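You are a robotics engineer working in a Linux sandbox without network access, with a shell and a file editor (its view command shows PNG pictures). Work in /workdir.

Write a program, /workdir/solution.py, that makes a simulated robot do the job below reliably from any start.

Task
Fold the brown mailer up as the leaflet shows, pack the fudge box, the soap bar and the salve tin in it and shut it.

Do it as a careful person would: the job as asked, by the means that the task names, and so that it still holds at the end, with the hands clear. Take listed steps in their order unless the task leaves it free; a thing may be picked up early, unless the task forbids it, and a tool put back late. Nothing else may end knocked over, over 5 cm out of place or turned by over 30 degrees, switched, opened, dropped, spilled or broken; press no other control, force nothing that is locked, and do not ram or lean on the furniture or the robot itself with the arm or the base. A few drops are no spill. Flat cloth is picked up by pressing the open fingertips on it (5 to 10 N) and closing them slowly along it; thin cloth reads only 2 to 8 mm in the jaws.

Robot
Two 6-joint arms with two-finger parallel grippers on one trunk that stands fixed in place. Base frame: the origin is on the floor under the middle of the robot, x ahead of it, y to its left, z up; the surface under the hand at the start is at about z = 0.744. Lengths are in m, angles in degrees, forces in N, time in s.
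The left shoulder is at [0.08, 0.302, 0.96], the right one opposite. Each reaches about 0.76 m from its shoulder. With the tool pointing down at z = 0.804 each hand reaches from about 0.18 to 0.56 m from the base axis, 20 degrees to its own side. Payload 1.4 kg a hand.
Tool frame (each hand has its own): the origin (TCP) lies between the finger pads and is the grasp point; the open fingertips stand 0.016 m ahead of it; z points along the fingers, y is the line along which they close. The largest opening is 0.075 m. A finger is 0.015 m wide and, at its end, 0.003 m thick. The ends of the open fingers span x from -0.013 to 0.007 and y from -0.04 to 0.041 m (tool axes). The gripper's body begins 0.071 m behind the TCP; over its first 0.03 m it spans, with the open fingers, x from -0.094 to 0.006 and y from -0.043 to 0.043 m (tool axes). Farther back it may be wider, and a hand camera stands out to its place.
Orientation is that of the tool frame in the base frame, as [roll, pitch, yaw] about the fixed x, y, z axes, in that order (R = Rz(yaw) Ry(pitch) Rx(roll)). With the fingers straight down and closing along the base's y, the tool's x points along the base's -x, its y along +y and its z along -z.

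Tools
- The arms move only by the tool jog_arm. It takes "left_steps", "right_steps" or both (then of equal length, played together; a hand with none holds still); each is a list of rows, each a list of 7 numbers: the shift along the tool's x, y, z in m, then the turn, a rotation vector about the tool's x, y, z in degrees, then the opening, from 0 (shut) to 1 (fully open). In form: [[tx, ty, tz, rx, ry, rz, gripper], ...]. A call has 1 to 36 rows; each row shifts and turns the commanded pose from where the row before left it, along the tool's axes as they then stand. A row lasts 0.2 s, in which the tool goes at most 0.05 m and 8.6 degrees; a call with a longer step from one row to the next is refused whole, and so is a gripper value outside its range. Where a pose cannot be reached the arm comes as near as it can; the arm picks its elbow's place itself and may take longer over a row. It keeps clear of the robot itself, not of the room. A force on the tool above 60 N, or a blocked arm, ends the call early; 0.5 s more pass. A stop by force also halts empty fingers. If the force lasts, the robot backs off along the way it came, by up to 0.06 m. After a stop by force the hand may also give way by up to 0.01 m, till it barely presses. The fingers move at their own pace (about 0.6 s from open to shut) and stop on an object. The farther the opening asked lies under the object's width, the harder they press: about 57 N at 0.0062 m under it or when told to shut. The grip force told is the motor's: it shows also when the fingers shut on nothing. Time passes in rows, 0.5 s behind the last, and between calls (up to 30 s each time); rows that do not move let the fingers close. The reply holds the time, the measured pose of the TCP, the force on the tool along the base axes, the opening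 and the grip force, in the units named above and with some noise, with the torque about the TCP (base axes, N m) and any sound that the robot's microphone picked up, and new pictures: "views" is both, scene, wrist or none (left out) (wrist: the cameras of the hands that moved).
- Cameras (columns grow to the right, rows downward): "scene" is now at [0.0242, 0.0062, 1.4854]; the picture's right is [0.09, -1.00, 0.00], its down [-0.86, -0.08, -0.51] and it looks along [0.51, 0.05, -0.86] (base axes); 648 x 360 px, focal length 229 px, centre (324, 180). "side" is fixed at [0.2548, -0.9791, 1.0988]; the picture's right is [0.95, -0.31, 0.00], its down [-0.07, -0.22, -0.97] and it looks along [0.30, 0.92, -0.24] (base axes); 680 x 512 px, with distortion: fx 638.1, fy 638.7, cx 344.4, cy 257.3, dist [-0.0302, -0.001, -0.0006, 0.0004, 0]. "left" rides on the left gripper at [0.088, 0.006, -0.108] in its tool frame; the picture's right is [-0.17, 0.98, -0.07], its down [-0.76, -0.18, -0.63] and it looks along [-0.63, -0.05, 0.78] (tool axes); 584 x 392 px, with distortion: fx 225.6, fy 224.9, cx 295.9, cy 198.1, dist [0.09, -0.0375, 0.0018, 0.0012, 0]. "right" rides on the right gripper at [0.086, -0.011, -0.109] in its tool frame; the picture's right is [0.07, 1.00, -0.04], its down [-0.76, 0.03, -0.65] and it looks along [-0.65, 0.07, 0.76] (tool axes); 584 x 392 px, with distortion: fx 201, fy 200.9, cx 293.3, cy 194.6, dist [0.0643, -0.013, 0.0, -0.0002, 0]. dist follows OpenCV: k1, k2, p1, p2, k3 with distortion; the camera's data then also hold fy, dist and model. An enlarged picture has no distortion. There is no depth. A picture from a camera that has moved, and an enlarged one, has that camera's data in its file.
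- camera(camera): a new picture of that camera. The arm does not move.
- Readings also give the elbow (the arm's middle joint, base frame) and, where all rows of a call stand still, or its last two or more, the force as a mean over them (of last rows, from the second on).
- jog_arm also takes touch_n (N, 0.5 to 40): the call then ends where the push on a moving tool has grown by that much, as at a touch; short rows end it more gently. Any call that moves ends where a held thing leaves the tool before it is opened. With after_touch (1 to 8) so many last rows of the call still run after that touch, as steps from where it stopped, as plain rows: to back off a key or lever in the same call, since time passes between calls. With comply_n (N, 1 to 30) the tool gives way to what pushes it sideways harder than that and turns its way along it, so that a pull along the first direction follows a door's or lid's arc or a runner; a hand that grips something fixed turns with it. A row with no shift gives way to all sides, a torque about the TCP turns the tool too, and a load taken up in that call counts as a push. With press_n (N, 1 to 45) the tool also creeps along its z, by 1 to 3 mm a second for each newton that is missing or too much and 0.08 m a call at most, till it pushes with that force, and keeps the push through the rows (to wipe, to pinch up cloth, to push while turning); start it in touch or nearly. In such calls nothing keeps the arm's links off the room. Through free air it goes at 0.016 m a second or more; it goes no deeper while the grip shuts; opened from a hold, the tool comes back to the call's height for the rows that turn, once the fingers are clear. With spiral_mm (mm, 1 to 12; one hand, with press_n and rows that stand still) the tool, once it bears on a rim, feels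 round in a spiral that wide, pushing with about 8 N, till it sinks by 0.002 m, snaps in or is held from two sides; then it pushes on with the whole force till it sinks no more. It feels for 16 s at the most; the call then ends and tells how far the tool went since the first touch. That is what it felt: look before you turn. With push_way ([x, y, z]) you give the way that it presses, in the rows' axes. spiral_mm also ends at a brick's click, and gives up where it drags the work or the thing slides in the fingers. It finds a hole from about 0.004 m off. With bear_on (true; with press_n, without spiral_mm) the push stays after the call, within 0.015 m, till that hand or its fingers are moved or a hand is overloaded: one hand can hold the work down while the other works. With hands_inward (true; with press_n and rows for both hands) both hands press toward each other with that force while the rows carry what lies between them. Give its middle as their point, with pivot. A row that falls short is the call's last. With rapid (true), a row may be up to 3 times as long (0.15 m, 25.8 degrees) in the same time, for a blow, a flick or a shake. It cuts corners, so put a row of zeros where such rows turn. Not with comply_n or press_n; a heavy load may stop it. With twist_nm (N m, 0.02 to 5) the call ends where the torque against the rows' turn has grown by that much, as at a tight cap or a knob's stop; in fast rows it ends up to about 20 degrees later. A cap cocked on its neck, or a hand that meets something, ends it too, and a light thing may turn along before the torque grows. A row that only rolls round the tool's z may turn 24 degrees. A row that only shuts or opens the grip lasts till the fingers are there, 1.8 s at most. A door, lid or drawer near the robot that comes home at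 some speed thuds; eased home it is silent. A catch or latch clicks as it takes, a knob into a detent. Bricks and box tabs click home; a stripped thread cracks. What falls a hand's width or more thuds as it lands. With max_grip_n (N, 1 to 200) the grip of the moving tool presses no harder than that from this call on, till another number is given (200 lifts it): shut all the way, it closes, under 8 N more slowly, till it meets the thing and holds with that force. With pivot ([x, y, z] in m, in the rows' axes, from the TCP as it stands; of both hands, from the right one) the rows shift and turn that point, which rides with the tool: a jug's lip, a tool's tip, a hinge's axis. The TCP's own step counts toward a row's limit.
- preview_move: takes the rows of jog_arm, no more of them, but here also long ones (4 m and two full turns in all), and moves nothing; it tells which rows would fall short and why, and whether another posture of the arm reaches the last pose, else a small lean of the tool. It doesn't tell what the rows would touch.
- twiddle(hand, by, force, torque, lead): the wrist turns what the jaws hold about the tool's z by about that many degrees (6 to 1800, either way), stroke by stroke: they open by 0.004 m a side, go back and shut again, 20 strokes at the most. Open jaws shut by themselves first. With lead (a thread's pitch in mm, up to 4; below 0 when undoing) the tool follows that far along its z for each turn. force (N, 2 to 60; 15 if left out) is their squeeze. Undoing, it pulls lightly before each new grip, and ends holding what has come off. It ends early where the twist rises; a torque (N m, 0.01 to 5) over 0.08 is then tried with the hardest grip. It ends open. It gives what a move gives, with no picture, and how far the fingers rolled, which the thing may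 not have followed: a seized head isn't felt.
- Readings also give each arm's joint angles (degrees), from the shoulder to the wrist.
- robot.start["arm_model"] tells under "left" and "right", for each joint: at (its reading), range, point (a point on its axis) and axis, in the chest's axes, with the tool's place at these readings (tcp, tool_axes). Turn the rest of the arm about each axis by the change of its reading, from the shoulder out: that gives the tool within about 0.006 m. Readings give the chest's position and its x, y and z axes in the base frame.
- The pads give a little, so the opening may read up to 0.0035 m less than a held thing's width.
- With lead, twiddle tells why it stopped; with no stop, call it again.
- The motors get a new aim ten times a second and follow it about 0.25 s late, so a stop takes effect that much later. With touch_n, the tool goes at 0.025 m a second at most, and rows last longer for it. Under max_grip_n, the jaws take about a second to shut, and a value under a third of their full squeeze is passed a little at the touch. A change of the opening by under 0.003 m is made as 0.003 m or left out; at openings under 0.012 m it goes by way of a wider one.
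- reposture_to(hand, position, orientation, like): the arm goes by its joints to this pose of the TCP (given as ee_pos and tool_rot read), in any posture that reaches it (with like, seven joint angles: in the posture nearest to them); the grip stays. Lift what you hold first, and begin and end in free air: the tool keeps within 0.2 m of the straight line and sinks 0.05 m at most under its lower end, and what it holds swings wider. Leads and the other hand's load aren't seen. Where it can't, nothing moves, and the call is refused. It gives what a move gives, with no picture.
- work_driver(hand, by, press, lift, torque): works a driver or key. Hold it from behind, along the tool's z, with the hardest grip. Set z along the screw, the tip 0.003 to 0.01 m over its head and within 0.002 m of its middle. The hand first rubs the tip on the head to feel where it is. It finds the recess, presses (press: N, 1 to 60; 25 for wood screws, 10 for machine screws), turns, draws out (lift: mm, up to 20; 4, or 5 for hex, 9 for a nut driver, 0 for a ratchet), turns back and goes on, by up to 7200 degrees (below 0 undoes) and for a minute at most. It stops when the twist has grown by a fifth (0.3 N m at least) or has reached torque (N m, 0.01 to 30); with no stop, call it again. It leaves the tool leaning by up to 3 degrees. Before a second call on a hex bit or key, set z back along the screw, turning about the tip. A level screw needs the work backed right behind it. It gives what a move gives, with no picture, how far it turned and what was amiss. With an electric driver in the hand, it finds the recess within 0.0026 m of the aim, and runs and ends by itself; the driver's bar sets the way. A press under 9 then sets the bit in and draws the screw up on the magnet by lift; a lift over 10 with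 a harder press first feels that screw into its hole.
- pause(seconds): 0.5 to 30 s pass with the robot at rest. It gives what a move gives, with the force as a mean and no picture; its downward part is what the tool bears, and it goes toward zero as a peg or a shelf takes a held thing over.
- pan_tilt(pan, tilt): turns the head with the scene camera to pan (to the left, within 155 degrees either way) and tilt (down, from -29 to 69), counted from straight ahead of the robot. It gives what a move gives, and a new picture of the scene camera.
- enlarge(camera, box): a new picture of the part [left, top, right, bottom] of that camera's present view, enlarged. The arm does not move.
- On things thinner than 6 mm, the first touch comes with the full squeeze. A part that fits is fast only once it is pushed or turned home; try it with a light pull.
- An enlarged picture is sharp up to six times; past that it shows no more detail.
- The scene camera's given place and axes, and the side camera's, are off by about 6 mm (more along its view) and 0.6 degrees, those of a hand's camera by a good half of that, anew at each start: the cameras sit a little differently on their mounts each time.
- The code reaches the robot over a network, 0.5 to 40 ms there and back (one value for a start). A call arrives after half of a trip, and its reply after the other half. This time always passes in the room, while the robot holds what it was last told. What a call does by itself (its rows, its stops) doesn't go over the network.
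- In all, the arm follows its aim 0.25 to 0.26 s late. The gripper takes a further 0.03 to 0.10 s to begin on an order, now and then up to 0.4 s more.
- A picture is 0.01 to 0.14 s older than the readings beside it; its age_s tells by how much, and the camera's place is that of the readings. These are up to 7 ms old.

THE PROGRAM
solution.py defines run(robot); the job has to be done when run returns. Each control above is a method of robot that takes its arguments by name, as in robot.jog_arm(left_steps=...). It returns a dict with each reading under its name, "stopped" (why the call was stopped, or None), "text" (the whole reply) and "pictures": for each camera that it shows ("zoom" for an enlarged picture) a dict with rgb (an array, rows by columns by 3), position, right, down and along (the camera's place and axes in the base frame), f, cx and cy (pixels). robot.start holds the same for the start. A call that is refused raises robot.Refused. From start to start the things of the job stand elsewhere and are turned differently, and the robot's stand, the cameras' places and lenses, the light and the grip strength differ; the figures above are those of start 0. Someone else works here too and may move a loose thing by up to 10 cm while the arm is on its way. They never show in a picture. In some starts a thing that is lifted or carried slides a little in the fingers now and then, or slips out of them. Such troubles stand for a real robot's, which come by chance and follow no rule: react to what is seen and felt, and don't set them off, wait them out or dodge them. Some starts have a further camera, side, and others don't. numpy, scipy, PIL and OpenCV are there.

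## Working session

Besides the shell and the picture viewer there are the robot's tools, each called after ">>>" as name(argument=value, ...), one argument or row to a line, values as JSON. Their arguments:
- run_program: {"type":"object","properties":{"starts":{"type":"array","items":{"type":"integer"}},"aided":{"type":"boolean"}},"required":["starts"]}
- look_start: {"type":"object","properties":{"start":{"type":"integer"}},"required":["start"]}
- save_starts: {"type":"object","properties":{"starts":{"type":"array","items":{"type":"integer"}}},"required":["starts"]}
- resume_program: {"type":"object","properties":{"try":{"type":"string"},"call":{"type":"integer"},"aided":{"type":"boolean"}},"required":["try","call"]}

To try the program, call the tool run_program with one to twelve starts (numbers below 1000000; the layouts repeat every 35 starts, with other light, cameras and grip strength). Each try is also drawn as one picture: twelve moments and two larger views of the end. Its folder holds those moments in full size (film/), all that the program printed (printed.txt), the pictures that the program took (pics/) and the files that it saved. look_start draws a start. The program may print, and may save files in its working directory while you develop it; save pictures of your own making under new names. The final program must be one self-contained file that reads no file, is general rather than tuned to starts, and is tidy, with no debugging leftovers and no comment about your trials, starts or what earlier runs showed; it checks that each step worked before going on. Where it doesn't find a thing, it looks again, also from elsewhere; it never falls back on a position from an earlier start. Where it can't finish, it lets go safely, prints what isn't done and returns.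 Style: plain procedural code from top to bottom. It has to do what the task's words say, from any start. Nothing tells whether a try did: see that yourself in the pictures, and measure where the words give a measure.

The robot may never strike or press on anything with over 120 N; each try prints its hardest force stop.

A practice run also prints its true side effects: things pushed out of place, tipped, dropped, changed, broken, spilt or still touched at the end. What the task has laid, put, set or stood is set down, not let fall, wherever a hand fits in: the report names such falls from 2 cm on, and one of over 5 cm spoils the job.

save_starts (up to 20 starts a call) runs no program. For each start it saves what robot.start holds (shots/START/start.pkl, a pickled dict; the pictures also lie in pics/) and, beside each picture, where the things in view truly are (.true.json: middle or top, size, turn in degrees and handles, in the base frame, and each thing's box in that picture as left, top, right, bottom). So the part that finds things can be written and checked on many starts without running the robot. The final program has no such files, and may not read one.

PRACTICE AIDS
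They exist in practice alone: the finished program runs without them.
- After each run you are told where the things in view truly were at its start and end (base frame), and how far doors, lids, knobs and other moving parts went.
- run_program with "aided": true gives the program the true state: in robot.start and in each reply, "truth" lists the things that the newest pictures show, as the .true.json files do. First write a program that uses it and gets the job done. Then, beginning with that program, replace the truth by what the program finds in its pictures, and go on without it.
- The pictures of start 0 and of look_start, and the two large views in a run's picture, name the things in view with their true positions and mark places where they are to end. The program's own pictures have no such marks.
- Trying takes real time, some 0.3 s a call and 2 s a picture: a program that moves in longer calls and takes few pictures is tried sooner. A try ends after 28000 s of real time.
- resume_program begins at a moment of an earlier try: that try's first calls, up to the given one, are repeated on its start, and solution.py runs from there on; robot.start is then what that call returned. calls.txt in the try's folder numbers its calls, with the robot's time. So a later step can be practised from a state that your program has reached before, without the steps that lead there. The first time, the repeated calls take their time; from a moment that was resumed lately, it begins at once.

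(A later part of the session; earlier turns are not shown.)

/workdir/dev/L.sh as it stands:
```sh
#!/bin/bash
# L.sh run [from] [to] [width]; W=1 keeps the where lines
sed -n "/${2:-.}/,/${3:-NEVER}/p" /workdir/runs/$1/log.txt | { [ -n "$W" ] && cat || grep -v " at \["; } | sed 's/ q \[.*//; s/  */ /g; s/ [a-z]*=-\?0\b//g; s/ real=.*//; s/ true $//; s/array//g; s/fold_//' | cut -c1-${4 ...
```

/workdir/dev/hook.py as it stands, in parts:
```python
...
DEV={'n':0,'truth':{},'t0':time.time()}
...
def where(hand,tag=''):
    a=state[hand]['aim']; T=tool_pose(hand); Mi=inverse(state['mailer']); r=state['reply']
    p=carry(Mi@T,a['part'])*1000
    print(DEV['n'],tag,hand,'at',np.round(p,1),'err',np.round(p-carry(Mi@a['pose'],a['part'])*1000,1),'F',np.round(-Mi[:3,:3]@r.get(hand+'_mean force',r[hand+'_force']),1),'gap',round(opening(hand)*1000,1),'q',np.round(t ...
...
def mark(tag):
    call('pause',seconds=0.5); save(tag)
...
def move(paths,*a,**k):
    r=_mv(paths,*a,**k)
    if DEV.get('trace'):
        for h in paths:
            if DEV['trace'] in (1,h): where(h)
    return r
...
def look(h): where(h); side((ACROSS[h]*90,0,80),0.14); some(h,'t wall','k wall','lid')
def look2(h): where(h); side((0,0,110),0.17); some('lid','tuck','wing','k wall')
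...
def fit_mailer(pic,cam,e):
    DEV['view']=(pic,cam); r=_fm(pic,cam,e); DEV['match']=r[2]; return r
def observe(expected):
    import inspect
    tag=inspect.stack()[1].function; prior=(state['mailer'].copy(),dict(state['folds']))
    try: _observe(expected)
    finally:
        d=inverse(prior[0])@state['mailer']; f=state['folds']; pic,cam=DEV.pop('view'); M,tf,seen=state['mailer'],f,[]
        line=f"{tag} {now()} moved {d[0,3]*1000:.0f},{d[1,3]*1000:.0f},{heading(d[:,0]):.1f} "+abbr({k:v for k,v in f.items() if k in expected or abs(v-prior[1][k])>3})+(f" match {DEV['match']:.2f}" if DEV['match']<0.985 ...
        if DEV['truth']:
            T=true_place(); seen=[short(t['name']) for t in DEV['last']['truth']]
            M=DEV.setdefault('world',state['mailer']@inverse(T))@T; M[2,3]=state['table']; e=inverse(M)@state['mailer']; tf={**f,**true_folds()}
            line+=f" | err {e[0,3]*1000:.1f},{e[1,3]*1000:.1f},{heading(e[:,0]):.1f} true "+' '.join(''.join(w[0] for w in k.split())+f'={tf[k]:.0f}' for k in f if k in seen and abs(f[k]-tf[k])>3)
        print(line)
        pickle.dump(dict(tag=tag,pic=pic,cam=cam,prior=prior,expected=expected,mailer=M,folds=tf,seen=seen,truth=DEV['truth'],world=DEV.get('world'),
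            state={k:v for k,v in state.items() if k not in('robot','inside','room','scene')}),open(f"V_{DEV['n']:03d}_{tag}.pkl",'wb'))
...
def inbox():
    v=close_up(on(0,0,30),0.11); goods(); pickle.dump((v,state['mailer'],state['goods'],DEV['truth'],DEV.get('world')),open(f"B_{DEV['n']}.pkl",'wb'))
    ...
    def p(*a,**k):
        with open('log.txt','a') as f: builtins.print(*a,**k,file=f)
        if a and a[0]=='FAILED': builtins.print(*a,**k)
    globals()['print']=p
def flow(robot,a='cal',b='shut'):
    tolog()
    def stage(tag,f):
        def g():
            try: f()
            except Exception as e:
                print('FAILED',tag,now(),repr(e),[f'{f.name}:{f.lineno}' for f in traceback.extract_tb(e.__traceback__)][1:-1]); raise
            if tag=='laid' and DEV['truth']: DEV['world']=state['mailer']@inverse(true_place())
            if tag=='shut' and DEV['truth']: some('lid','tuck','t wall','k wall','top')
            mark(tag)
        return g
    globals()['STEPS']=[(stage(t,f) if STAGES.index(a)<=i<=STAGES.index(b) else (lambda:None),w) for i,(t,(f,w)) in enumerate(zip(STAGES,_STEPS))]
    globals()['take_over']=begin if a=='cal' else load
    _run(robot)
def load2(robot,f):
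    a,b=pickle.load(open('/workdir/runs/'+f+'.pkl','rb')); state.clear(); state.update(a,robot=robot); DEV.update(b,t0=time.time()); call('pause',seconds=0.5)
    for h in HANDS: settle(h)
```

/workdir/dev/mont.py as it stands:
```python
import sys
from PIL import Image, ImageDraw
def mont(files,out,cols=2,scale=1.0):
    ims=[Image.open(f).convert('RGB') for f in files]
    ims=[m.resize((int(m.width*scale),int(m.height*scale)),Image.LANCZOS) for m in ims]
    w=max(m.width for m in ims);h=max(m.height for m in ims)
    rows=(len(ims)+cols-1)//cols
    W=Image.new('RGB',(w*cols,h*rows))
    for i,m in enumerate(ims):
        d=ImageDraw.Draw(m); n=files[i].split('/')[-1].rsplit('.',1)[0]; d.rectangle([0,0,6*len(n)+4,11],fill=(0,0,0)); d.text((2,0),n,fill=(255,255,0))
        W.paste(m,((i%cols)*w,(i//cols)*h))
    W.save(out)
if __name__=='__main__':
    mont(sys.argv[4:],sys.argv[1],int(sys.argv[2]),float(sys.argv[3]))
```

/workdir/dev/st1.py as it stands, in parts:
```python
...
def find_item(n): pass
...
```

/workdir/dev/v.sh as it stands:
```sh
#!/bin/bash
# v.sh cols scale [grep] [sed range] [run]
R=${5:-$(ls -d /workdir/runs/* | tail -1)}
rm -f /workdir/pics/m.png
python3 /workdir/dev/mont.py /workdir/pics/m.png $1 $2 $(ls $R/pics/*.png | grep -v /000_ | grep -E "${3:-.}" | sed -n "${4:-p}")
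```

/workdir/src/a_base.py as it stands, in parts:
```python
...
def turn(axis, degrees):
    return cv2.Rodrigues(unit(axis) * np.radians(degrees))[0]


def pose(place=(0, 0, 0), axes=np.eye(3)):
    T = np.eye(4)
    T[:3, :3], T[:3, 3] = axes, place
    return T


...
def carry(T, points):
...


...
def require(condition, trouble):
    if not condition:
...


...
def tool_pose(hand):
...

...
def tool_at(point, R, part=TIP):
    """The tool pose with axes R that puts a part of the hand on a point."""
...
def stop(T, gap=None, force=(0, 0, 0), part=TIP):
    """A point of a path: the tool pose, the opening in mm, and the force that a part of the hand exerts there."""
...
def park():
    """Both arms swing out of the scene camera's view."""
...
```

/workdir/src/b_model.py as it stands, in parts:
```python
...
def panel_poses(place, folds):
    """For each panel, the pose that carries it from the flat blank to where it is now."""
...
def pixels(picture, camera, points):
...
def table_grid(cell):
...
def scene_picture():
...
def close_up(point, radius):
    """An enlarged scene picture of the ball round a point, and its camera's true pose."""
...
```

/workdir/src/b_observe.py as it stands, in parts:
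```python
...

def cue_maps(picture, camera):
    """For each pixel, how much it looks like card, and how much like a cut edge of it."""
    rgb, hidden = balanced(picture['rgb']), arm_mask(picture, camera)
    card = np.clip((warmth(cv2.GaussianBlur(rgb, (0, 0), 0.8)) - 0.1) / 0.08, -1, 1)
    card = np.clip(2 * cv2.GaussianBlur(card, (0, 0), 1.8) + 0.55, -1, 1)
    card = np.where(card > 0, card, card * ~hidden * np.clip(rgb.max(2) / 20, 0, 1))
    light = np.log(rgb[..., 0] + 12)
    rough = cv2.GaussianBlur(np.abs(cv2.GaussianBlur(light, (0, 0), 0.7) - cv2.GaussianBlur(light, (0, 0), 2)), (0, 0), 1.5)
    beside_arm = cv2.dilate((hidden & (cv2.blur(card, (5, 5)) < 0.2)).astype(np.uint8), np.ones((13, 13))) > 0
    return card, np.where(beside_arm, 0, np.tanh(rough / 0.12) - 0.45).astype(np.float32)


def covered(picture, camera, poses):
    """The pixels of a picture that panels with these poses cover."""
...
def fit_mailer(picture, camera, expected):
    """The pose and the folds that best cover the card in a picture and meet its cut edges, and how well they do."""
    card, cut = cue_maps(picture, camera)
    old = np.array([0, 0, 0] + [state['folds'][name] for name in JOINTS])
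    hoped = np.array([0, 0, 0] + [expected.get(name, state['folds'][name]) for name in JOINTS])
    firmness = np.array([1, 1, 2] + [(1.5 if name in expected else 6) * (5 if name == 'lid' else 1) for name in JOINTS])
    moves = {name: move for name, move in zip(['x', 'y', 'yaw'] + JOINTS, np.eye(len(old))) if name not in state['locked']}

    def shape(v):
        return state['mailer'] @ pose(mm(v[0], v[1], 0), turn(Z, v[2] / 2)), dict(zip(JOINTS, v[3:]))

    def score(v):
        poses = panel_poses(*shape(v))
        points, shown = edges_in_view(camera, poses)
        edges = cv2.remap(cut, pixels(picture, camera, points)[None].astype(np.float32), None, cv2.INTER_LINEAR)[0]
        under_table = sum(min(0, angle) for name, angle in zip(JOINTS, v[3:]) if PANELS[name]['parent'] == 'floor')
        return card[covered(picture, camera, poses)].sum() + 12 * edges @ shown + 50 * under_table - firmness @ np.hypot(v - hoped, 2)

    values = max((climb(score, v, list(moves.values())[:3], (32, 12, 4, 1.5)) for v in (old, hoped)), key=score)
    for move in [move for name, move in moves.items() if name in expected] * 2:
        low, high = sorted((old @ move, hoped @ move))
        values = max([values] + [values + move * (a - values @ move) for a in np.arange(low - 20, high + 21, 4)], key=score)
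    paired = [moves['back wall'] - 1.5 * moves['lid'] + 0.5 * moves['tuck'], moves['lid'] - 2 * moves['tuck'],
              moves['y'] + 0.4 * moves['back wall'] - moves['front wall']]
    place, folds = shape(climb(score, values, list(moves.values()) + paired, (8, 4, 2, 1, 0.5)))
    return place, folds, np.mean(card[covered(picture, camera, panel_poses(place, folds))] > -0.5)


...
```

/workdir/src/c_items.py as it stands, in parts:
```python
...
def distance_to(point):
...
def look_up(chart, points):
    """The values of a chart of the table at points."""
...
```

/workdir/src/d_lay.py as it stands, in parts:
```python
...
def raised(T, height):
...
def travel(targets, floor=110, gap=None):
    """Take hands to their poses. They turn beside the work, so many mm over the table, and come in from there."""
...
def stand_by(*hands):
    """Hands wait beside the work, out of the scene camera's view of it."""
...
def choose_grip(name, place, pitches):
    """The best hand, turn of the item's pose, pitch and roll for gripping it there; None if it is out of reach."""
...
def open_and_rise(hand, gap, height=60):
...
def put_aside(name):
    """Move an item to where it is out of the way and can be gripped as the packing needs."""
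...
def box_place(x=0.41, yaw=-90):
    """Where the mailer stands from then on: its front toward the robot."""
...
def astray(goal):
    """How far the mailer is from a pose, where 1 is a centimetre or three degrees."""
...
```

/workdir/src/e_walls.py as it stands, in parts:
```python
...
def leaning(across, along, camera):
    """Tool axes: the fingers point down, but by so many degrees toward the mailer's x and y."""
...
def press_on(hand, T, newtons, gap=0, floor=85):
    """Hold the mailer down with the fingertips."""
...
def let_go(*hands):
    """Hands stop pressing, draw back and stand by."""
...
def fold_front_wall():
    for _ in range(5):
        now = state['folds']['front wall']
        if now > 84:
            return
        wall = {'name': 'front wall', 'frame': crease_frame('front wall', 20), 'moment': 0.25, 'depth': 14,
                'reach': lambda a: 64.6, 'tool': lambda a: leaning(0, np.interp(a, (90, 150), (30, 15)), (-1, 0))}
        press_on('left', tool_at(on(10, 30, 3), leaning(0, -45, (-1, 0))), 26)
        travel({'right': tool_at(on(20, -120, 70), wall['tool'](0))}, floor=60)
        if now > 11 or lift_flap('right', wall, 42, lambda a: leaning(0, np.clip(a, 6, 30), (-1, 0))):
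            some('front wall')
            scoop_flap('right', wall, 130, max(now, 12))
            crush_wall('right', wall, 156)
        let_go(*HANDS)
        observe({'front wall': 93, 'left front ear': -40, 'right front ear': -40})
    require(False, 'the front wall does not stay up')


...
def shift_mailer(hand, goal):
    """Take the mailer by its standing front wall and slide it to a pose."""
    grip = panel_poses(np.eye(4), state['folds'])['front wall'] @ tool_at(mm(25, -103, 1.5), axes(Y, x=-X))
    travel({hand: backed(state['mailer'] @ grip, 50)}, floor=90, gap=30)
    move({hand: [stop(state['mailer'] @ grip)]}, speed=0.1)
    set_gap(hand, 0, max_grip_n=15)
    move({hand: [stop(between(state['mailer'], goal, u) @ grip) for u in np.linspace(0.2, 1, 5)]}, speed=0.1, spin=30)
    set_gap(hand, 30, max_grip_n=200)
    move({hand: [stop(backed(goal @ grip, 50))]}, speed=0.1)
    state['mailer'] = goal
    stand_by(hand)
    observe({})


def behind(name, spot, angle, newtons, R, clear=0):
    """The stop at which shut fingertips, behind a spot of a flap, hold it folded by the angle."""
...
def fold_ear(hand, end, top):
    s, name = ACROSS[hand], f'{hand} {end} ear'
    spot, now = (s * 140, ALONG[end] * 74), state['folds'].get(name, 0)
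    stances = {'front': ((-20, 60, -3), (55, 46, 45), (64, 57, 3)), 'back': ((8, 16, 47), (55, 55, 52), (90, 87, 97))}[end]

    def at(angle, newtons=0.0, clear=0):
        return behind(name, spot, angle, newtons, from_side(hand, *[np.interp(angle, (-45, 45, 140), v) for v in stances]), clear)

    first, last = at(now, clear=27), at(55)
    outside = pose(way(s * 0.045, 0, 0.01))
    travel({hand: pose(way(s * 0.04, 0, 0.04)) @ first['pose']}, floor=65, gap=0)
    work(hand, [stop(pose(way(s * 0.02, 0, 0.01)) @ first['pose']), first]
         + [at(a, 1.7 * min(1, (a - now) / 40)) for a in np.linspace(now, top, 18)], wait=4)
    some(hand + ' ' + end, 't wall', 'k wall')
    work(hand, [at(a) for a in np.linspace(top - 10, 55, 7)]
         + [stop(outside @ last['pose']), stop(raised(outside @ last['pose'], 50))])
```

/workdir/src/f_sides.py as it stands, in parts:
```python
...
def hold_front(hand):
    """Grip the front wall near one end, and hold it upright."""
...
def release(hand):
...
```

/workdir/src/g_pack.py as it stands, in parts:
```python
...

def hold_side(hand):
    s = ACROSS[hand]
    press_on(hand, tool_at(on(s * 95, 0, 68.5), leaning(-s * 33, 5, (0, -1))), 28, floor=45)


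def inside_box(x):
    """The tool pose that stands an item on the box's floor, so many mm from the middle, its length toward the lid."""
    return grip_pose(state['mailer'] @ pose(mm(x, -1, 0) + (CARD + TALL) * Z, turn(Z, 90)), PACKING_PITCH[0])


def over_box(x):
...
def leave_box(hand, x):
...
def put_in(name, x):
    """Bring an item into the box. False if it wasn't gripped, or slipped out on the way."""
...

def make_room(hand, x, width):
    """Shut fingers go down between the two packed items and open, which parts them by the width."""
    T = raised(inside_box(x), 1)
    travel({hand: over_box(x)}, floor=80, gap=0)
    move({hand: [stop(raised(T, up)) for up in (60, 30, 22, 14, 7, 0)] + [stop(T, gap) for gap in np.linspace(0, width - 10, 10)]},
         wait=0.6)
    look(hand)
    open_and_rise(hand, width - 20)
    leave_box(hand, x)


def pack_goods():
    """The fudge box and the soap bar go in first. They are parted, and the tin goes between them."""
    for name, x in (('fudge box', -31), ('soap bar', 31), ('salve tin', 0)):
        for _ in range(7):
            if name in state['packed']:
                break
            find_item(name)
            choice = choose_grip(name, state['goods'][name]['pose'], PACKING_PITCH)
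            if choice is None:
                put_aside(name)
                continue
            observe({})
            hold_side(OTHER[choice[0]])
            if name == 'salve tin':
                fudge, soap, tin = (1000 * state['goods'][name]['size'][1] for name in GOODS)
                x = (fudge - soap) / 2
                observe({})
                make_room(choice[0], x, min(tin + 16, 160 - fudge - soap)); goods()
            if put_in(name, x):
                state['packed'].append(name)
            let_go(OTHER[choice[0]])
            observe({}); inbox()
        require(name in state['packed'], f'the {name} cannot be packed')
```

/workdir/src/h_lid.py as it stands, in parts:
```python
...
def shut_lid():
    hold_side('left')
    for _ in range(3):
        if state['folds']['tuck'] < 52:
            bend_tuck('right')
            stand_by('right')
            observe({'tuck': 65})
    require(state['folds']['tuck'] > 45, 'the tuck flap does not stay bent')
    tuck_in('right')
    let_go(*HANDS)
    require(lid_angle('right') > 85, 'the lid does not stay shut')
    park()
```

View /workdir/pics/m.png

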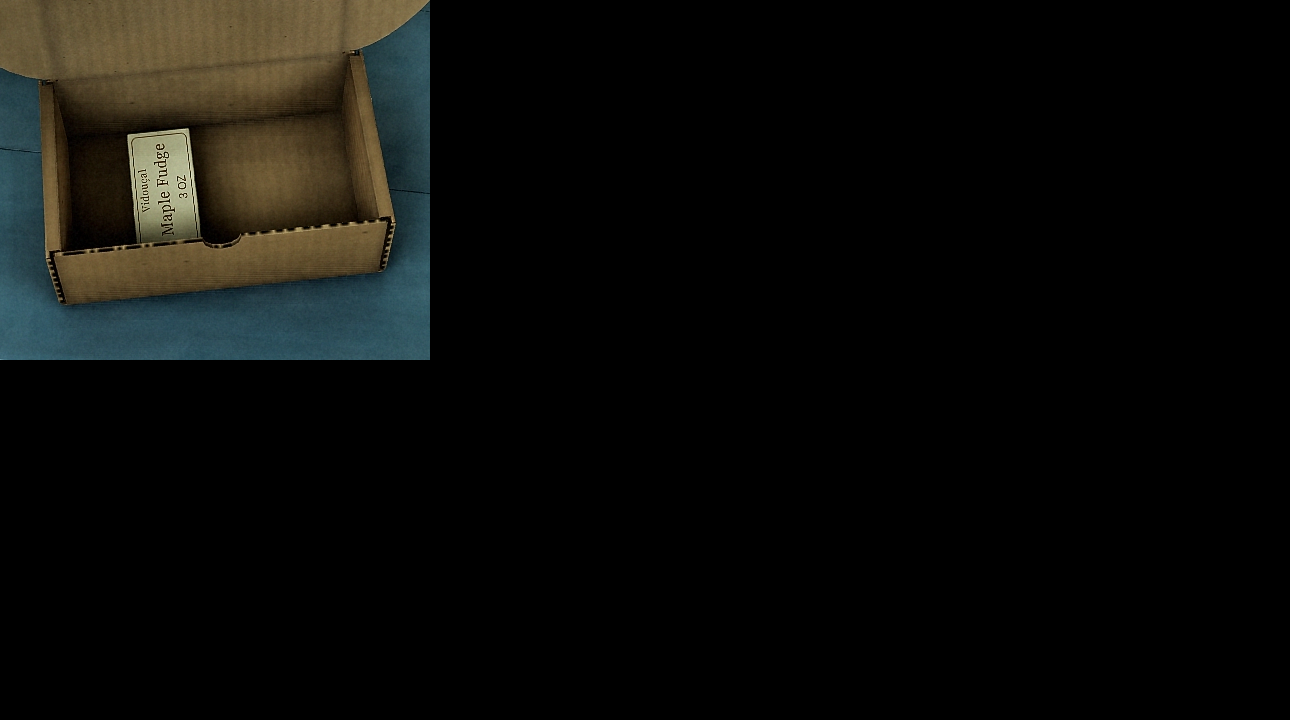

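```bash
cd /workdir && python3 - <<'E'
import re
def sub(f,a,b,n=1):
    s=open(f).read(); assert s.count(a)>=1,(f,a); open(f,'w').write(s.replace(a,b) if n==0 else s.replace(a,b,n))
f='src/b_observe.py'
sub(f,"""    card = np.where(card > 0, card, card * ~hidden * np.clip(rgb.max(2) / 20, 0, 1))
""","""    card = np.where(card > 0, card * before_table(picture, camera), card * ~hidden * np.clip(rgb.max(2) / 20, 0, 1))
""")
sub(f,'''def cue_maps(''','''def before_table(picture, camera):
    """The pixels that have the table behind them, and not the floor or the leaflet, which are brown too."""
    rows, columns = np.indices(picture['rgb'].shape[:2])
    rays = np.stack([columns - picture['cx'], rows - picture['cy'], 0 * rows + picture['f']], -1) @ camera[:3, :3].T
    points = camera[:3, 3] + rays * (camera[2, 3] - state['table']) / np.maximum(-rays[..., 2:], 1)
    return (look_up('inside', points) > 0) & (look_up('room', points) > 0)


def cue_maps(''')
sub(f,"""        low, high = sorted((old @ move, hoped @ move))
        values = max([values] + [values + move * (a - values @ move) for a in np.arange(low - 20, high + 21, 4)], key=score)
""","""        move = moves[name]
        low, high = sorted((old @ move, hoped @ move))
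        angles = np.arange(-52 if 'ear' in name else low - 20, high + 21, 4)
        values = max([values] + [values + move * (a - values @ move) for a in angles], key=score)
""")
sub(f,"for move in [move for name, move in moves.items() if name in expected] * 2:","for name in [name for name in moves if name in expected] * 2:")
s=open(f).read(); i=s.index('def observe(')
s=s[:i]+'''def seek_mailer(picture, camera, folds):
    """The rough pose of a mailer that has been moved far, by sliding its shape over a picture at every turn."""
    card, found = cue_maps(picture, camera)[0], []
    middle = pixels(picture, camera, on(0, 0, 0)).astype(int)
    spots = table_grid(CELL)[(distance_to(on(0, 0, 0)) < 0.25) & (state['inside'] > 0)]
    for yaw in range(-90, 91, 6):
        place = state['mailer'] @ pose(axes=turn(Z, yaw))
        shape = covered(picture, camera, panel_poses(place, folds)).astype(np.float32)
        fits = cv2.filter2D(card, -1, shape, anchor=middle.tolist(), borderType=cv2.BORDER_CONSTANT)
        fits = cv2.remap(fits, pixels(picture, camera, spots)[None].astype(np.float32), None, cv2.INTER_LINEAR)[0]
        found.append((fits.max(), pose(spots[fits.argmax()], place[:3, :3])))
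    return max(found, key=lambda entry: entry[0])[1]


def observe(expected):
    """See where the mailer is and how it is folded, after a step that should have set the expected folds."""
    before = state['mailer']
    for attempt in range(4):
        scene = scene_picture()
        if attempt == 2:
            state['mailer'] = before
            state['mailer'] = seek_mailer(*scene, {**state['folds'], **expected})
        place, folds, match = fit_mailer(*close_up(on(0, 30, 60), 0.22), {**state['folds'], **expected} if attempt == 3 else expected)
        jumped, state['mailer'] = astray(place) > 3, place
        if match > (0.93 if attempt == 3 else 0.96) and not jumped:
            state['folds'] = folds
            return
    state['mailer'] = before
    require(False, 'the mailer is not as it should be')
'''
open(f,'w').write(s)
sub('src/e_walls.py',"spot, now = (s * 140, ALONG[end] * 74), state['folds'].get(name, 0)","spot, now = (s * 140, ALONG[end] * 74), state['folds'][name]\n    now = now if now > 50 else -abs(now)")
sub('src/e_walls.py',"""    stand_by(hand)
    observe({})


def behind""","""    stand_by(hand)
    observe({name: angle for name, angle in state['folds'].items() if 'ear' in name})


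def behind""")
f='src/g_pack.py'
s=open(f).read(); i=s.index('def hold_side'); j=s.index('def inside_box'); s=s[:i]+s[j:]
i=s.index('def make_room')
s=s[:i]+'''def make_room(hand, x, width):
    """Shut fingers go down between the two packed items and open, which parts them by the width."""
    T, s = raised(inside_box(x), 1), -ACROSS[hand]
    press_on(OTHER[hand], tool_at(on(s * 91, -12, 73), leaning(-s * 50, 12, (s, 0))), 12, gap=40, floor=45)
    observe({})
    travel({hand: over_box(x)}, floor=80, gap=0)
    move({hand: [stop(raised(T, up)) for up in (60, 30, 22, 14, 7, 0)] + [stop(T, gap) for gap in np.linspace(0, width - 10, 10)]},
         wait=0.6)
    look(hand)
    open_and_rise(hand, width - 20)
    leave_box(hand, x)
    let_go(OTHER[hand])


def pack_item(name, x):
    for _ in range(7):
        if name in state['packed']:
            return
        if astray(box_place()) > 2:
            hold_front('right')
            release('right')
        find_item(name)
        if choose_grip(name, state['goods'][name]['pose'], PACKING_PITCH) is None:
            put_aside(name)
        elif put_in(name, x):
            state['packed'].append(name)
        observe({}); inbox()
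    require(name in state['packed'], f'the {name} cannot be packed')


def pack_goods():
    """The fudge box and the soap bar go in first. They are parted, and the tin goes between them."""
    pack_item('fudge box', -31)
    pack_item('soap bar', 31)
    fudge, soap, tin = (1000 * state['goods'][name]['size'][1] for name in GOODS)
    make_room('right', (fudge - soap) / 2, min(tin + 16, 160 - fudge - soap))
    observe({}); inbox()
    pack_item('salve tin', (fudge - soap) / 2)
'''
s=s.replace("""    T, s = raised(inside_box(x), 1), -ACROSS[hand]
""","""    s = -ACROSS[hand]
""").replace("""    observe({})
    travel({hand: over_box(x)}, floor=80, gap=0)
""","""    observe({})
    T = raised(inside_box(x), 1)
    travel({hand: over_box(x)}, floor=80, gap=0)
""")
open(f,'w').write(s)
sub('src/h_lid.py',"    hold_side('left')\n","    press_on('left', tool_at(on(-95, 0, 68.5), leaning(33, 5, (0, -1))), 28, floor=45)\n    observe({})\n")
sub('src/i_run.py',"""    let_go(*HANDS)
    park()""","""        if np.linalg.norm(carry(tool_pose(hand), TIP) - on(0, 30, 60)) < 0.27:
            let_go(hand)
    park()""")
E
cat dev/o2.py; cat > solution.py <<'E'
exec(open('/workdir/dev/hook.py').read())
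def run(robot):
    flow(robot,'packed')
E
```

```text
import glob,pickle,cv2,numpy as np,sys,time,os
os.environ['OMP_NUM_THREADS']='1'; cv2.setNumThreads(1)
for f in sorted(glob.glob('/workdir/src/*.py')): exec(compile(open(f).read(),f,'exec'))
from multiprocessing import Pool
ab=lambda k:''.join(w[0] for w in k.split())
def draw(d,place,folds,col,im):
    P=panel_poses(place,folds)
    for n,p in PANELS.items(): cv2.polylines(im,[((pixels(d['pic'],d['cam'],carry(P[n],p['outline']))*2+0.5)*16).astype(np.int32)],True,col,1,cv2.LINE_AA,4)
def one(f):
    d=pickle.load(open(f,'rb')); state.clear(); state.update(d['state']); state['mailer']=d['prior'][0]; state['folds']={**dict.fromkeys(PANELS,0.),**d['prior'][1]}
    P=float(os.environ.get('P',0)); rg=np.random.default_rng(len(f)+int(f.split('V_')[1][:3])); a=rg.uniform(0,360); state['mailer']=state['mailer']@pose(mm(P*cos(a),P*sin(a),0),turn(Z,rg.uniform(-1,1)*P/5))
    t=time.time(); r=fit_mailer(d['pic'],d['cam'],d['expected']); place,folds=r[:2]; t=time.time()-t
    D=inverse(d['mailer'])@place; e={'x':D[0,3]*1000,'y':D[1,3]*1000,'yaw':heading(D[:,0]),**{n:folds[n]-d['folds'][n] for n in JOINTS if n in d['seen']}}
    im=d['pic']['rgb'].copy(); m=arm_mask(d['pic'],d['cam']); im[m]=im[m]*0.7+(0,0,70); im=cv2.resize(im,None,fx=2,fy=2); draw(d,d['mailer'],d['folds'],(0,255,0),im); draw(d,place,folds,(255,0,0),im)
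    cv2.putText(im,f[5:],(130,20),0,0.6,(255,255,0)); cv2.imwrite('/tmp/o_'+f[5:].replace('/','_')[:-4]+'.png',im[:,120:-120,::-1])
    lim=lambda n:{'x':1.5,'y':1.5,'yaw':0.6,'back wall':2,'front wall':3,'lid':2.5,'tuck':4}.get(n,6)
    bad=' '.join(f"{ab(n) if n in PANELS else n}{v:+.1f}"+(f"({d['folds'][n]:.0f})" if n in PANELS else '') for n,v in e.items() if abs(v)>lim(n)*float(os.environ.get('L',1)))
    return f,t,e,bad,r[2:]
if __name__=='__main__':
    fs=sorted(sum([glob.glob('runs/%s.pkl'%a) for a in sys.argv[1:]],[]))
    R=Pool(2).map(one,fs,1)
    for f,t,e,bad,x in R:
        if bad and not os.environ.get('Q'): print(f[5:-4].replace('_start','.').replace('/V_',' ')[:26],bad,*np.round(x,2))
    print('time',np.mean([r[1] for r in R]), np.round(np.percentile([r[4] for r in R],(0,5,50,100)),2) if R[0][4] else '')
    print(' '.join(f"{ab(n) if n in PANELS else n} {np.median(v):+.1f}±{np.percentile(np.abs(v),90):.1f}" for n in ['x','y','yaw']+JOINTS if (v:=[r[2][n] for r in R if n in r[2]])))
```

>>> resume_program(
  try="109_start28",
  call=443,
  aided=true,
)

```text
start 28: the program ran to its end; ended at 866 s after 244 calls; force stops 0; side effects: none; picture: runs/110_start28/film.png
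truly, at the start (base frame, m): brown mailer middle [0.455, -0.214, 0.734], turned 149.0 degrees; fudge box middle [0.44, 0.283, 0.743], turned 81.0 degrees; brown mailer inside top [0.453, -0.218, 0.736], turned 149.0 degrees; soap bar middle [0.551, 0.169, 0.742], turned 69.0 degrees; salve tin middle [0.472, -0.636, 0.742], turned -151.0 degrees; brown mailer right lid wing middle [0.266, -0.311, 0.734], turned to 0.0 degrees (shut 90.0, open 0.0); brown mailer right back ear middle [0.305, -0.228, 0.734], turned to -0.0 degrees (shut 90.0, open 0.0); brown mailer back wall middle [0.408, -0.292, 0.734], turned to -0.0 degrees (shut 90.0, open 0.0); brown mailer lid middle [0.361, -0.369, 0.734], turned to -0.0 degrees (shut 90.0, open 0.0); brown mailer right outer wall middle [0.344, -0.146, 0.734], turned to -0.0 degrees (shut 90.0, open 0.0); brown mailer tuck flap middle [0.316, -0.443, 0.734], turned to -0.0 degrees (shut 90.0, open 0.0); brown mailer right wall top middle [0.313, -0.127, 0.734], turned to -0.0 degrees (shut 90.0, open 0.0); brown mailer right inner wall middle [0.283, -0.109, 0.734], turned to -0.0 degrees (shut 90.0, open 0.0); brown mailer left lid wing middle [0.455, -0.428, 0.734], turned to 0.0 degrees (shut 90.0, open 0.0); brown mailer left back ear middle [0.512, -0.354, 0.734], turned to 0.0 degrees (shut 90.0, open 0.0); brown mailer right front ear middle [0.399, -0.074, 0.734], turned to -0.0 degrees (shut 90.0, open 0.0)
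truly, at the end (base frame, m): brown mailer middle [0.391, -0.023, 0.734], turned -83.0 degrees; fudge box middle [0.395, 0.039, 0.746], turned -2.0 degrees; soap bar middle [0.406, -0.077, 0.745], turned 14.0 degrees; salve tin middle [0.384, -0.022, 0.745], turned -42.0 degrees
truly, parts that move: brown mailer right lid wing turns from 90 (shut) to 0 (open) degrees: 0 at the start, 0 to 161.1 on the way, 92.7 at the end; brown mailer right back ear turns from 90 (shut) to 0 (open) degrees: -0 at the start, -73.4 to 153.1 on the way, 89.5 at the end; brown mailer back wall turns from 90 (shut) to 0 (open) degrees: -0 at the start, -0 to 160.9 on the way, 91.1 at the end; brown mailer lid turns from 90 (shut) to 0 (open) degrees: -0 at the start, -15.7 to 76.4 on the way, 47 at the end; brown mailer right outer wall turns from 90 (shut) to 0 (open) degrees: -0 at the start, -0 to 90.4 on the way, 89.6 at the end; brown mailer tuck flap turns from 90 (shut) to 0 (open) degrees: -0 at the start, -0 to 113.4 on the way, 62.6 at the end; brown mailer right wall top turns from 90 (shut) to 0 (open) degrees: -0 at the start, -0.4 to 96.7 on the way, 88.1 at the end; brown mailer right inner wall turns from 90 (shut) to 0 (open) degrees: -0 at the start, -0 to 111.3 on the way, 91.2 at the end
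FAILED shut 643 t=810 RuntimeError('the lid does not stay shut') ['shut_lid:122']
```

```bash
cd /workdir && dev/L.sh 110_start28 . "SAVED wings" | grep -v "^ bw"; W=1 dev/L.sh 110_start28 "SAVED wings"; ls runs/110_start28/pics | tail -75 | grep png | tr '\n' ' '
```

```text
resumed /workdir/runs/109_start28/S_box.pkl
447 t=598 see fudge box ('fudge box', ([416., 428.]), 81, ([87., 40.]), 4.8)
448 t=602 see fudge box ('fudge box', ([417., 432.]), 80, ([85., 40.]), 6.7)
451 t=607 pick fudge box ('left', 38.8)
put_in 454 t=608 moved -1,0,0.0 | err -1.1,0.3,0.3 true lwt=83 liw=96
461 t=616 set True [405. 32.]
pack_item 465 t=618 moved 1,-0,0.0 | err -0.7,0.1,0.4 true lwt=83 liw=96
 goods [('fudge', [-30, 3, 13], 91, 0), ('soap', [-419, 147, 9], 158, 0), ('salve', [639, 31, 9], -62, 0)]
471 t=620 see soap bar ('soap bar', ([550., 417.]), 69, ([64., 41.]), 4.5)
472 t=624 see soap bar ('soap bar', ([551., 421.]), 69, ([62., 40.]), 3.0)
475 t=629 pick soap bar ('left', 42.0)
put_in 478 t=631 moved 0,0,0.0 | err -0.8,0.1,0.4 true lwt=83 liw=96
485 t=639 set True [407. -30.]
pack_item 489 t=641 moved 0,1,0.0 | err -0.6,0.5,0.4 true lwt=83 liw=96
 goods [('fudge', [-30, 4, 13], 91, 0), ('soap', [32, 4, 12], 91, 0), ('salve', [639, 31, 9], -62, 0)]
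make_room 496 t=647 moved 8,2,0.8 | err -1.0,0.2,0.4 true lwt=83 liw=96
 rbe=90 bw=90 l=-3 row=90 rwt=88 riw=91 rfe=90 fw=91 lwt=83
pack_goods 509 t=663 moved 4,2,0.0 | err -0.6,0.6,-0.3 true lwt=83 liw=97
 goods [('fudge', [-61, 8, 13], 82, 0), ('soap', [52, 8, 12], 97, 0), ('salve', [627, 11, 9], -64, 0)]
515 t=666 see salve tin ('salve tin', ([ 457., -636.]), 38, ([57., 57.]), 1.6)
516 t=670 see salve tin ('salve tin', ([ 457., -644.]), 141, ([58., 58.]), 2.4)
519 t=674 pick salve tin ('right', 54.4)
put_in 522 t=677 moved 0,0,0.0 | err -0.3,0.4,-0.4 true lwt=83 liw=97
 rbe=90 bw=90 l=-3 row=90 rwt=88 riw=91 rfe=90 fw=91 lwt=83
529 t=685 set True [411. -11.]
pack_item 533 t=687 moved 1,0,0.3 | err -0.3,0.2,-0.1 true lwt=83 liw=97
 goods [('fudge', [-61, 8, 13], 82, 0), ('soap', [55, 9, 12], 97, 0), ('salve', [-1, -7, 12], 41, 0)]
SAVED packed at call 537 t=689
slide 543 t=697 moved 2,-2,0.8 fw=89 | err -0.6,-0.3,0.4 true lwt=83 liw=97
 rw=68 rbe=90 bw=91 l=1 row=90 rwt=88 riw=91 rfe=90 fw=91 lwt=83
 rw=116 rbe=90 bw=91 l=-4 row=90 rwt=88 riw=91 rfe=90 fw=90 lwt=83
 rw=161 rbe=90 bw=91 l=-4 row=90 rwt=88 riw=91 rfe=90 fw=90 lwt=83
wings 561 t=716 moved 1,-2,-0.8 rw=93 | err -0.6,-0.5,1.0 true lwt=83 liw=97
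release 568 t=722 moved -0,1,-0.5 | err -0.5,0.2,-0.0 true t=18 lwt=83 liw=97
slide 575 t=730 moved 0,-1,-0.3 fw=89 | err -0.9,-0.1,-0.3 true t=18 lwt=83 liw=97
wings 593 t=748 moved -1,-2,1.2 t=18 lw=93 | err -0.2,-0.3,-0.2 true lwt=83 liw=97
release 600 t=754 moved 0,1,0.0 | err -0.7,-0.3,0.2 true lwt=83 liw=97
SAVED wings at call 602 t=755
shut_lid 606 t=761 moved 0,0,0.0 | err -0.8,-0.3,0.2 true lwt=84 liw=97
 rw=93 bw=90 l=7 t=113 lw=94
shut_lid 617 t=776 moved 0,-0,0.0 bw=94 t=66 | err -0.3,-0.2,0.1 true bw=90 l=1 t=63 lwt=84 liw=96
 rw=93 bw=91 l=76 t=74 lw=93
 rw=93 bw=91 l=76 t=65 lw=93
 rw=93 bw=91 l=75 t=71 lw=93
side view fw=90 bw=92 l=46 t=63 lfe=90 lbe=90 low=90 lwt=90 liw=90 lw=94 rfe=90 rbe=90 row=90 rwt=90 riw=90 rw=94
 l=47 t=63
FAILED shut 643 t=810 RuntimeError('the lid does not stay shut') ['shut_lid:122']
Trouble in shutting the lid: the lid does not stay shut
run 652 t=820 moved -3,10,7.3 fw=94 bw=92 l=34 t=83 lfe=90 lbe=90 low=90 lwt=90 liw=90 lw=94 rfe=90 rbe=90 row=90 rwt=90 riw=90 rw=102 | err 0.6,0.2,-81.9
shut_lid 657 t=827 moved 0,0,0.0 | err -0.5,0.3,0.1 true fw=91 l=47 t=63 lwt=85 liw=96 rw=93
 rw=93 bw=91 l=76 t=63 lw=94
 rw=93 bw=91 l=76 t=63 lw=94
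 rw=93 bw=91 l=76 t=63 lw=94
side view fw=92 bw=89 l=88 t=87 lfe=90 lbe=90 low=90 lwt=90 liw=90 lw=94 rfe=90 rbe=90 row=90 rwt=90 riw=90 rw=102
 l=47 t=63
SAVED shut at call 687 t=866
SAVED wings at call 602 t=755
shut_lid 606 t=761 moved 0,0,0.0 | err -0.8,-0.3,0.2 true lwt=84 liw=97
610 right at [ -1.3 6.5 157.1] err [-1.3 -0.2 -4.5] F [ 0.6 0.7 -2.5] gap 0.0
 rw=93 bw=90 l=7 t=113 lw=94
shut_lid 617 t=776 moved 0,-0,0.0 bw=94 t=66 | err -0.3,-0.2,0.1 true bw=90 l=1 t=63 lwt=84 liw=96
625 right at [ 10.4 -11.4 86.2] err [ 0.4 -3. -1.8] F [ 1.4 -4.2 -2.9] gap 60.8
 rw=93 bw=91 l=76 t=74 lw=93
630 right at [ 2.4 1.4 78.5] err [-7.6 13.3 15.5] F [ -1.6 1.6 -16.9] gap 60.4
 rw=93 bw=91 l=76 t=65 lw=93
634 right at [ 7.6 -8.5 93.1] err [-2.4 -3.8 -3.4] F [ 0.5 -0.2 -0. ] gap 60.4
 rw=93 bw=91 l=75 t=71 lw=93
side view fw=90 bw=92 l=46 t=63 lfe=90 lbe=90 low=90 lwt=90 liw=90 lw=94 rfe=90 rbe=90 row=90 rwt=90 riw=90 rw=94
 l=47 t=63
FAILED shut 643 t=810 RuntimeError('the lid does not stay shut') ['shut_lid:122']
Trouble in shutting the lid: the lid does not stay shut
run 652 t=820 moved -3,10,7.3 fw=94 bw=92 l=34 t=83 lfe=90 lbe=90 low=90 lwt=90 liw=90 lw=94 rfe=90 rbe=90 row=90 rwt=90 riw=90 rw=102 | err 0.6,0.2,-81.9
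shut_lid 657 t=827 moved 0,0,0.0 | err -0.5,0.3,0.1 true fw=91 l=47 t=63 lwt=85 liw=96 rw=93
665 right at [ 10.2 18.2 121.5] err [ 0.2 25.1 29.5] F [-2.9 -2.9 -9.4] gap 59.6
 rw=93 bw=91 l=76 t=63 lw=94
670 right at [12.1 27. 92.1] err [ 2.1 38.8 26.1] F [ -1.1 -2.7 -16.5] gap 59.2
 rw=93 bw=91 l=76 t=63 lw=94
674 right at [ 9.6 20. 123.5] err [-0.4 22.8 22.9] F [ 0.3 -3. -1.7] gap 59.6
 rw=93 bw=91 l=76 t=63 lw=94
side view fw=92 bw=89 l=88 t=87 lfe=90 lbe=90 low=90 lwt=90 liw=90 lw=94 rfe=90 rbe=90 row=90 rwt=90 riw=90 rw=102
 l=47 t=63
 bw=91 l=47 t=63 rwt=88 fw=91 lwt=84
SAVED shut at call 687 t=866
660_zoom.png 661_side.png 662_scene.png 665_scene.png 666_zoom.png 667_scene.png 675_zoom.png 676_side.png 677_scene.png 680_zoom.png 681_side.png 682_scene.png 684_zoom.png 685_side.png 686_scene.png 690_right.png 691_side.png 692_scene.png 700_scene.png 701_zoom.png 702_scene.png 705_scene.png 706_zoom.png 707_scene.png 715_zoom.png 716_side.png 717_scene.png 720_zoom.png 721_side.png 722_scene.png 724_zoom.png 725_side.png 726_scene.png 730_right.png 731_side.png 732_scene.png 734_side.png 735_scene.png 
```

```bash
cd /workdir && dev/v.sh 2 0.9 "675_zoom|680_zoom|690_right|701_zoom"
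```

```text
(no output)
```

View /workdir/pics/m.png

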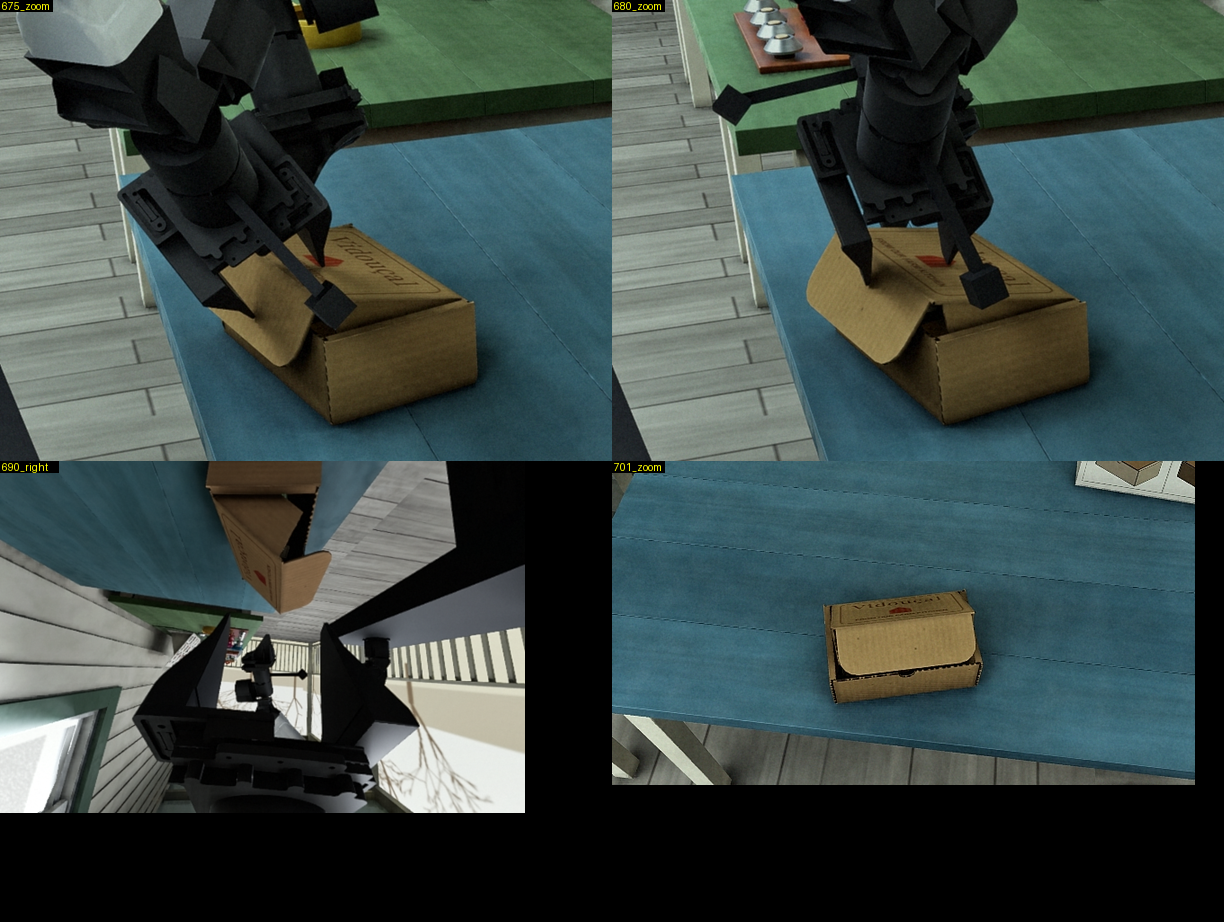

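```bash
cd /workdir && cat > solution.py <<'E'
exec(open('/workdir/dev/hook.py').read())
_work=work
def work(h,p,**k):
    r=_work(h,p,**k)
    if DEV.get('tr'): print('want',p[-1].get('folds'),p[-1]['gap']); look2(h)
    return r
_ti=tuck_in
def tuck_in(h):
    mark('bent'); DEV['tr']=1; _ti(h); raise SystemExit
def run(robot):
    flow(robot,'shut')
E
```

```text
(no output)
```

>>> resume_program(
  try="110_start28",
  call=602,
  aided=true,
)

```text
start 28: the program crashed; ended at 755 s after 0 calls; force stops 0; side effects: none; picture: runs/111_start28/film.png
truly, at the start (base frame, m): brown mailer middle [0.455, -0.214, 0.734], turned 149.0 degrees; fudge box middle [0.44, 0.283, 0.743], turned 81.0 degrees; brown mailer inside top [0.453, -0.218, 0.736], turned 149.0 degrees; soap bar middle [0.551, 0.169, 0.742], turned 69.0 degrees; salve tin middle [0.472, -0.636, 0.742], turned -151.0 degrees; brown mailer right lid wing middle [0.266, -0.311, 0.734], turned to 0.0 degrees (shut 90.0, open 0.0); brown mailer right back ear middle [0.305, -0.228, 0.734], turned to -0.0 degrees (shut 90.0, open 0.0); brown mailer back wall middle [0.408, -0.292, 0.734], turned to -0.0 degrees (shut 90.0, open 0.0); brown mailer lid middle [0.361, -0.369, 0.734], turned to -0.0 degrees (shut 90.0, open 0.0); brown mailer right outer wall middle [0.344, -0.146, 0.734], turned to -0.0 degrees (shut 90.0, open 0.0); brown mailer tuck flap middle [0.316, -0.443, 0.734], turned to -0.0 degrees (shut 90.0, open 0.0); brown mailer right wall top middle [0.313, -0.127, 0.734], turned to -0.0 degrees (shut 90.0, open 0.0); brown mailer right inner wall middle [0.283, -0.109, 0.734], turned to -0.0 degrees (shut 90.0, open 0.0); brown mailer left lid wing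 middle [0.455, -0.428, 0.734], turned to 0.0 degrees (shut 90.0, open 0.0); brown mailer left back ear middle [0.512, -0.354, 0.734], turned to 0.0 degrees (shut 90.0, open 0.0); brown mailer right front ear middle [0.399, -0.074, 0.734], turned to -0.0 degrees (shut 90.0, open 0.0)
truly, at the end (base frame, m): brown mailer middle [0.415, 0.0, 0.734], turned -89.0 degrees; fudge box middle [0.424, 0.062, 0.746], turned -7.0 degrees; brown mailer inside top [0.419, 0.0, 0.736], turned -89.0 degrees; soap bar middle [0.423, -0.054, 0.745], turned 10.0 degrees; salve tin middle [0.409, 0.003, 0.745], turned -48.0 degrees; brown mailer right wall top middle [0.416, -0.095, 0.799], turned to 88.2 degrees (shut 90.0, open 0.0); brown mailer left lid wing middle [0.452, 0.086, 0.858], turned to 94.6 degrees (shut 90.0, open 0.0); brown mailer right outer wall middle [0.416, -0.098, 0.767], turned to 89.6 degrees (shut 90.0, open 0.0); brown mailer left wall top middle [0.414, 0.096, 0.8], turned to 82.6 degrees (shut 90.0, open 0.0); brown mailer right inner wall middle [0.416, -0.091, 0.767], turned to 91.1 degrees (shut 90.0, open 0.0); brown mailer right lid wing middle [0.454, -0.085, 0.858], turned to 93.4 degrees (shut 90.0, open 0.0); brown mailer left outer wall middle [0.414, 0.099, 0.767], turned to 89.6 degrees (shut 90.0, open 0.0); brown mailer left inner wall middle [0.414, 0.092, 0.768], turned to 96.7 degrees (shut 90.0, open 0.0); brown mailer front wall middle [0.357, 0.0, 0.766], turned to 90.8 degrees (shut 90.0, open 0.0); brown mailer lid middle [0.477, 0.001, 0.856], turned to -3.2 degrees (shut 90.0, open 0.0); brown mailer tuck flap middle [0.474, 0.001, 0.942], turned to 17.1 degrees (shut 90.0, open 0.0)
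truly, parts that move: brown mailer right lid wing turns from 90 (shut) to 0 (open) degrees: 0 at the start, 0 to 162.3 on the way, 93.4 at the end; brown mailer right back ear turns from 90 (shut) to 0 (open) degrees: -0 at the start, -0 to -0 on the way, -0 at the end; brown mailer back wall turns from 90 (shut) to 0 (open) degrees: -0 at the start, -0 to 91.2 on the way, 90 at the end; brown mailer lid turns from 90 (shut) to 0 (open) degrees: -0 at the start, -4.1 to 2.1 on the way, -3.2 at the end; brown mailer right outer wall turns from 90 (shut) to 0 (open) degrees: -0 at the start, -0 to 89.6 on the way, 89.6 at the end; brown mailer tuck flap turns from 90 (shut) to 0 (open) degrees: -0 at the start, -0 to 22.2 on the way, 17.1 at the end; brown mailer right wall top turns from 90 (shut) to 0 (open) degrees: -0 at the start, -0 to 88.3 on the way, 88.2 at the end; brown mailer right inner wall turns from 90 (shut) to 0 (open) degrees: -0 at the start, -0 to 91.1 on the way, 91.1 at the end
no saved state for t=754.8
```

```bash
cd /workdir && W=1 dev/L.sh 111_start28 "SAVED bent" | head -30;  dev/v.sh 3 0.6 zoom '4,9p'
```

```text
sed: can't read /workdir/runs/111_start28/log.txt: No such file or directory
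ls: cannot access '/workdir/runs/111_start28/pics/*.png': No such file or directory
Traceback (most recent call last):
  File "/workdir/dev/mont.py", line 14, in <module>
    mont(sys.argv[4:],sys.argv[1],int(sys.argv[2]),float(sys.argv[3]))
    ~~~~^^^^^^^^^^^^^^^^^^^^^^^^^^^^^^^^^^^^^^^^^^^^^^^^^^^^^^^^^^^^^^
  File "/workdir/dev/mont.py", line 6, in mont
    w=max(m.width for m in ims);h=max(m.height for m in ims)
ValueError: max() iterable argument is empty
```

View /workdir/pics/m.png

```text
The path /workdir/pics/m.png does not exist. Please provide a valid path.
```

```bash
cd /workdir && tail -n +600 runs/110_start28/calls.txt | head -5; python3 - <<'E'
s=open('dev/hook.py').read()
s=s.replace("def flow(robot,a='cal',b='shut'):","def flow(robot,a='cal',b='shut',src=None):").replace("begin if a=='cal' else load\n","begin if a=='cal' else load if src is None else lambda r:load2(r,src)\n")
open('dev/hook.py','w').write(s)
E
sed -i "s/flow(robot,'shut')/flow(robot,'shut',src='110_start28\/S_wings')/; s/raise SystemExit/DEV['tr']=0; globals()['lid_angle']=lambda h:90/" solution.py
```

```text
600 753.9 s enlarge
601 754.2 s camera
602 755.2 s pause
603 758.2 s jog_arm
604 760.7 s jog_arm
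```

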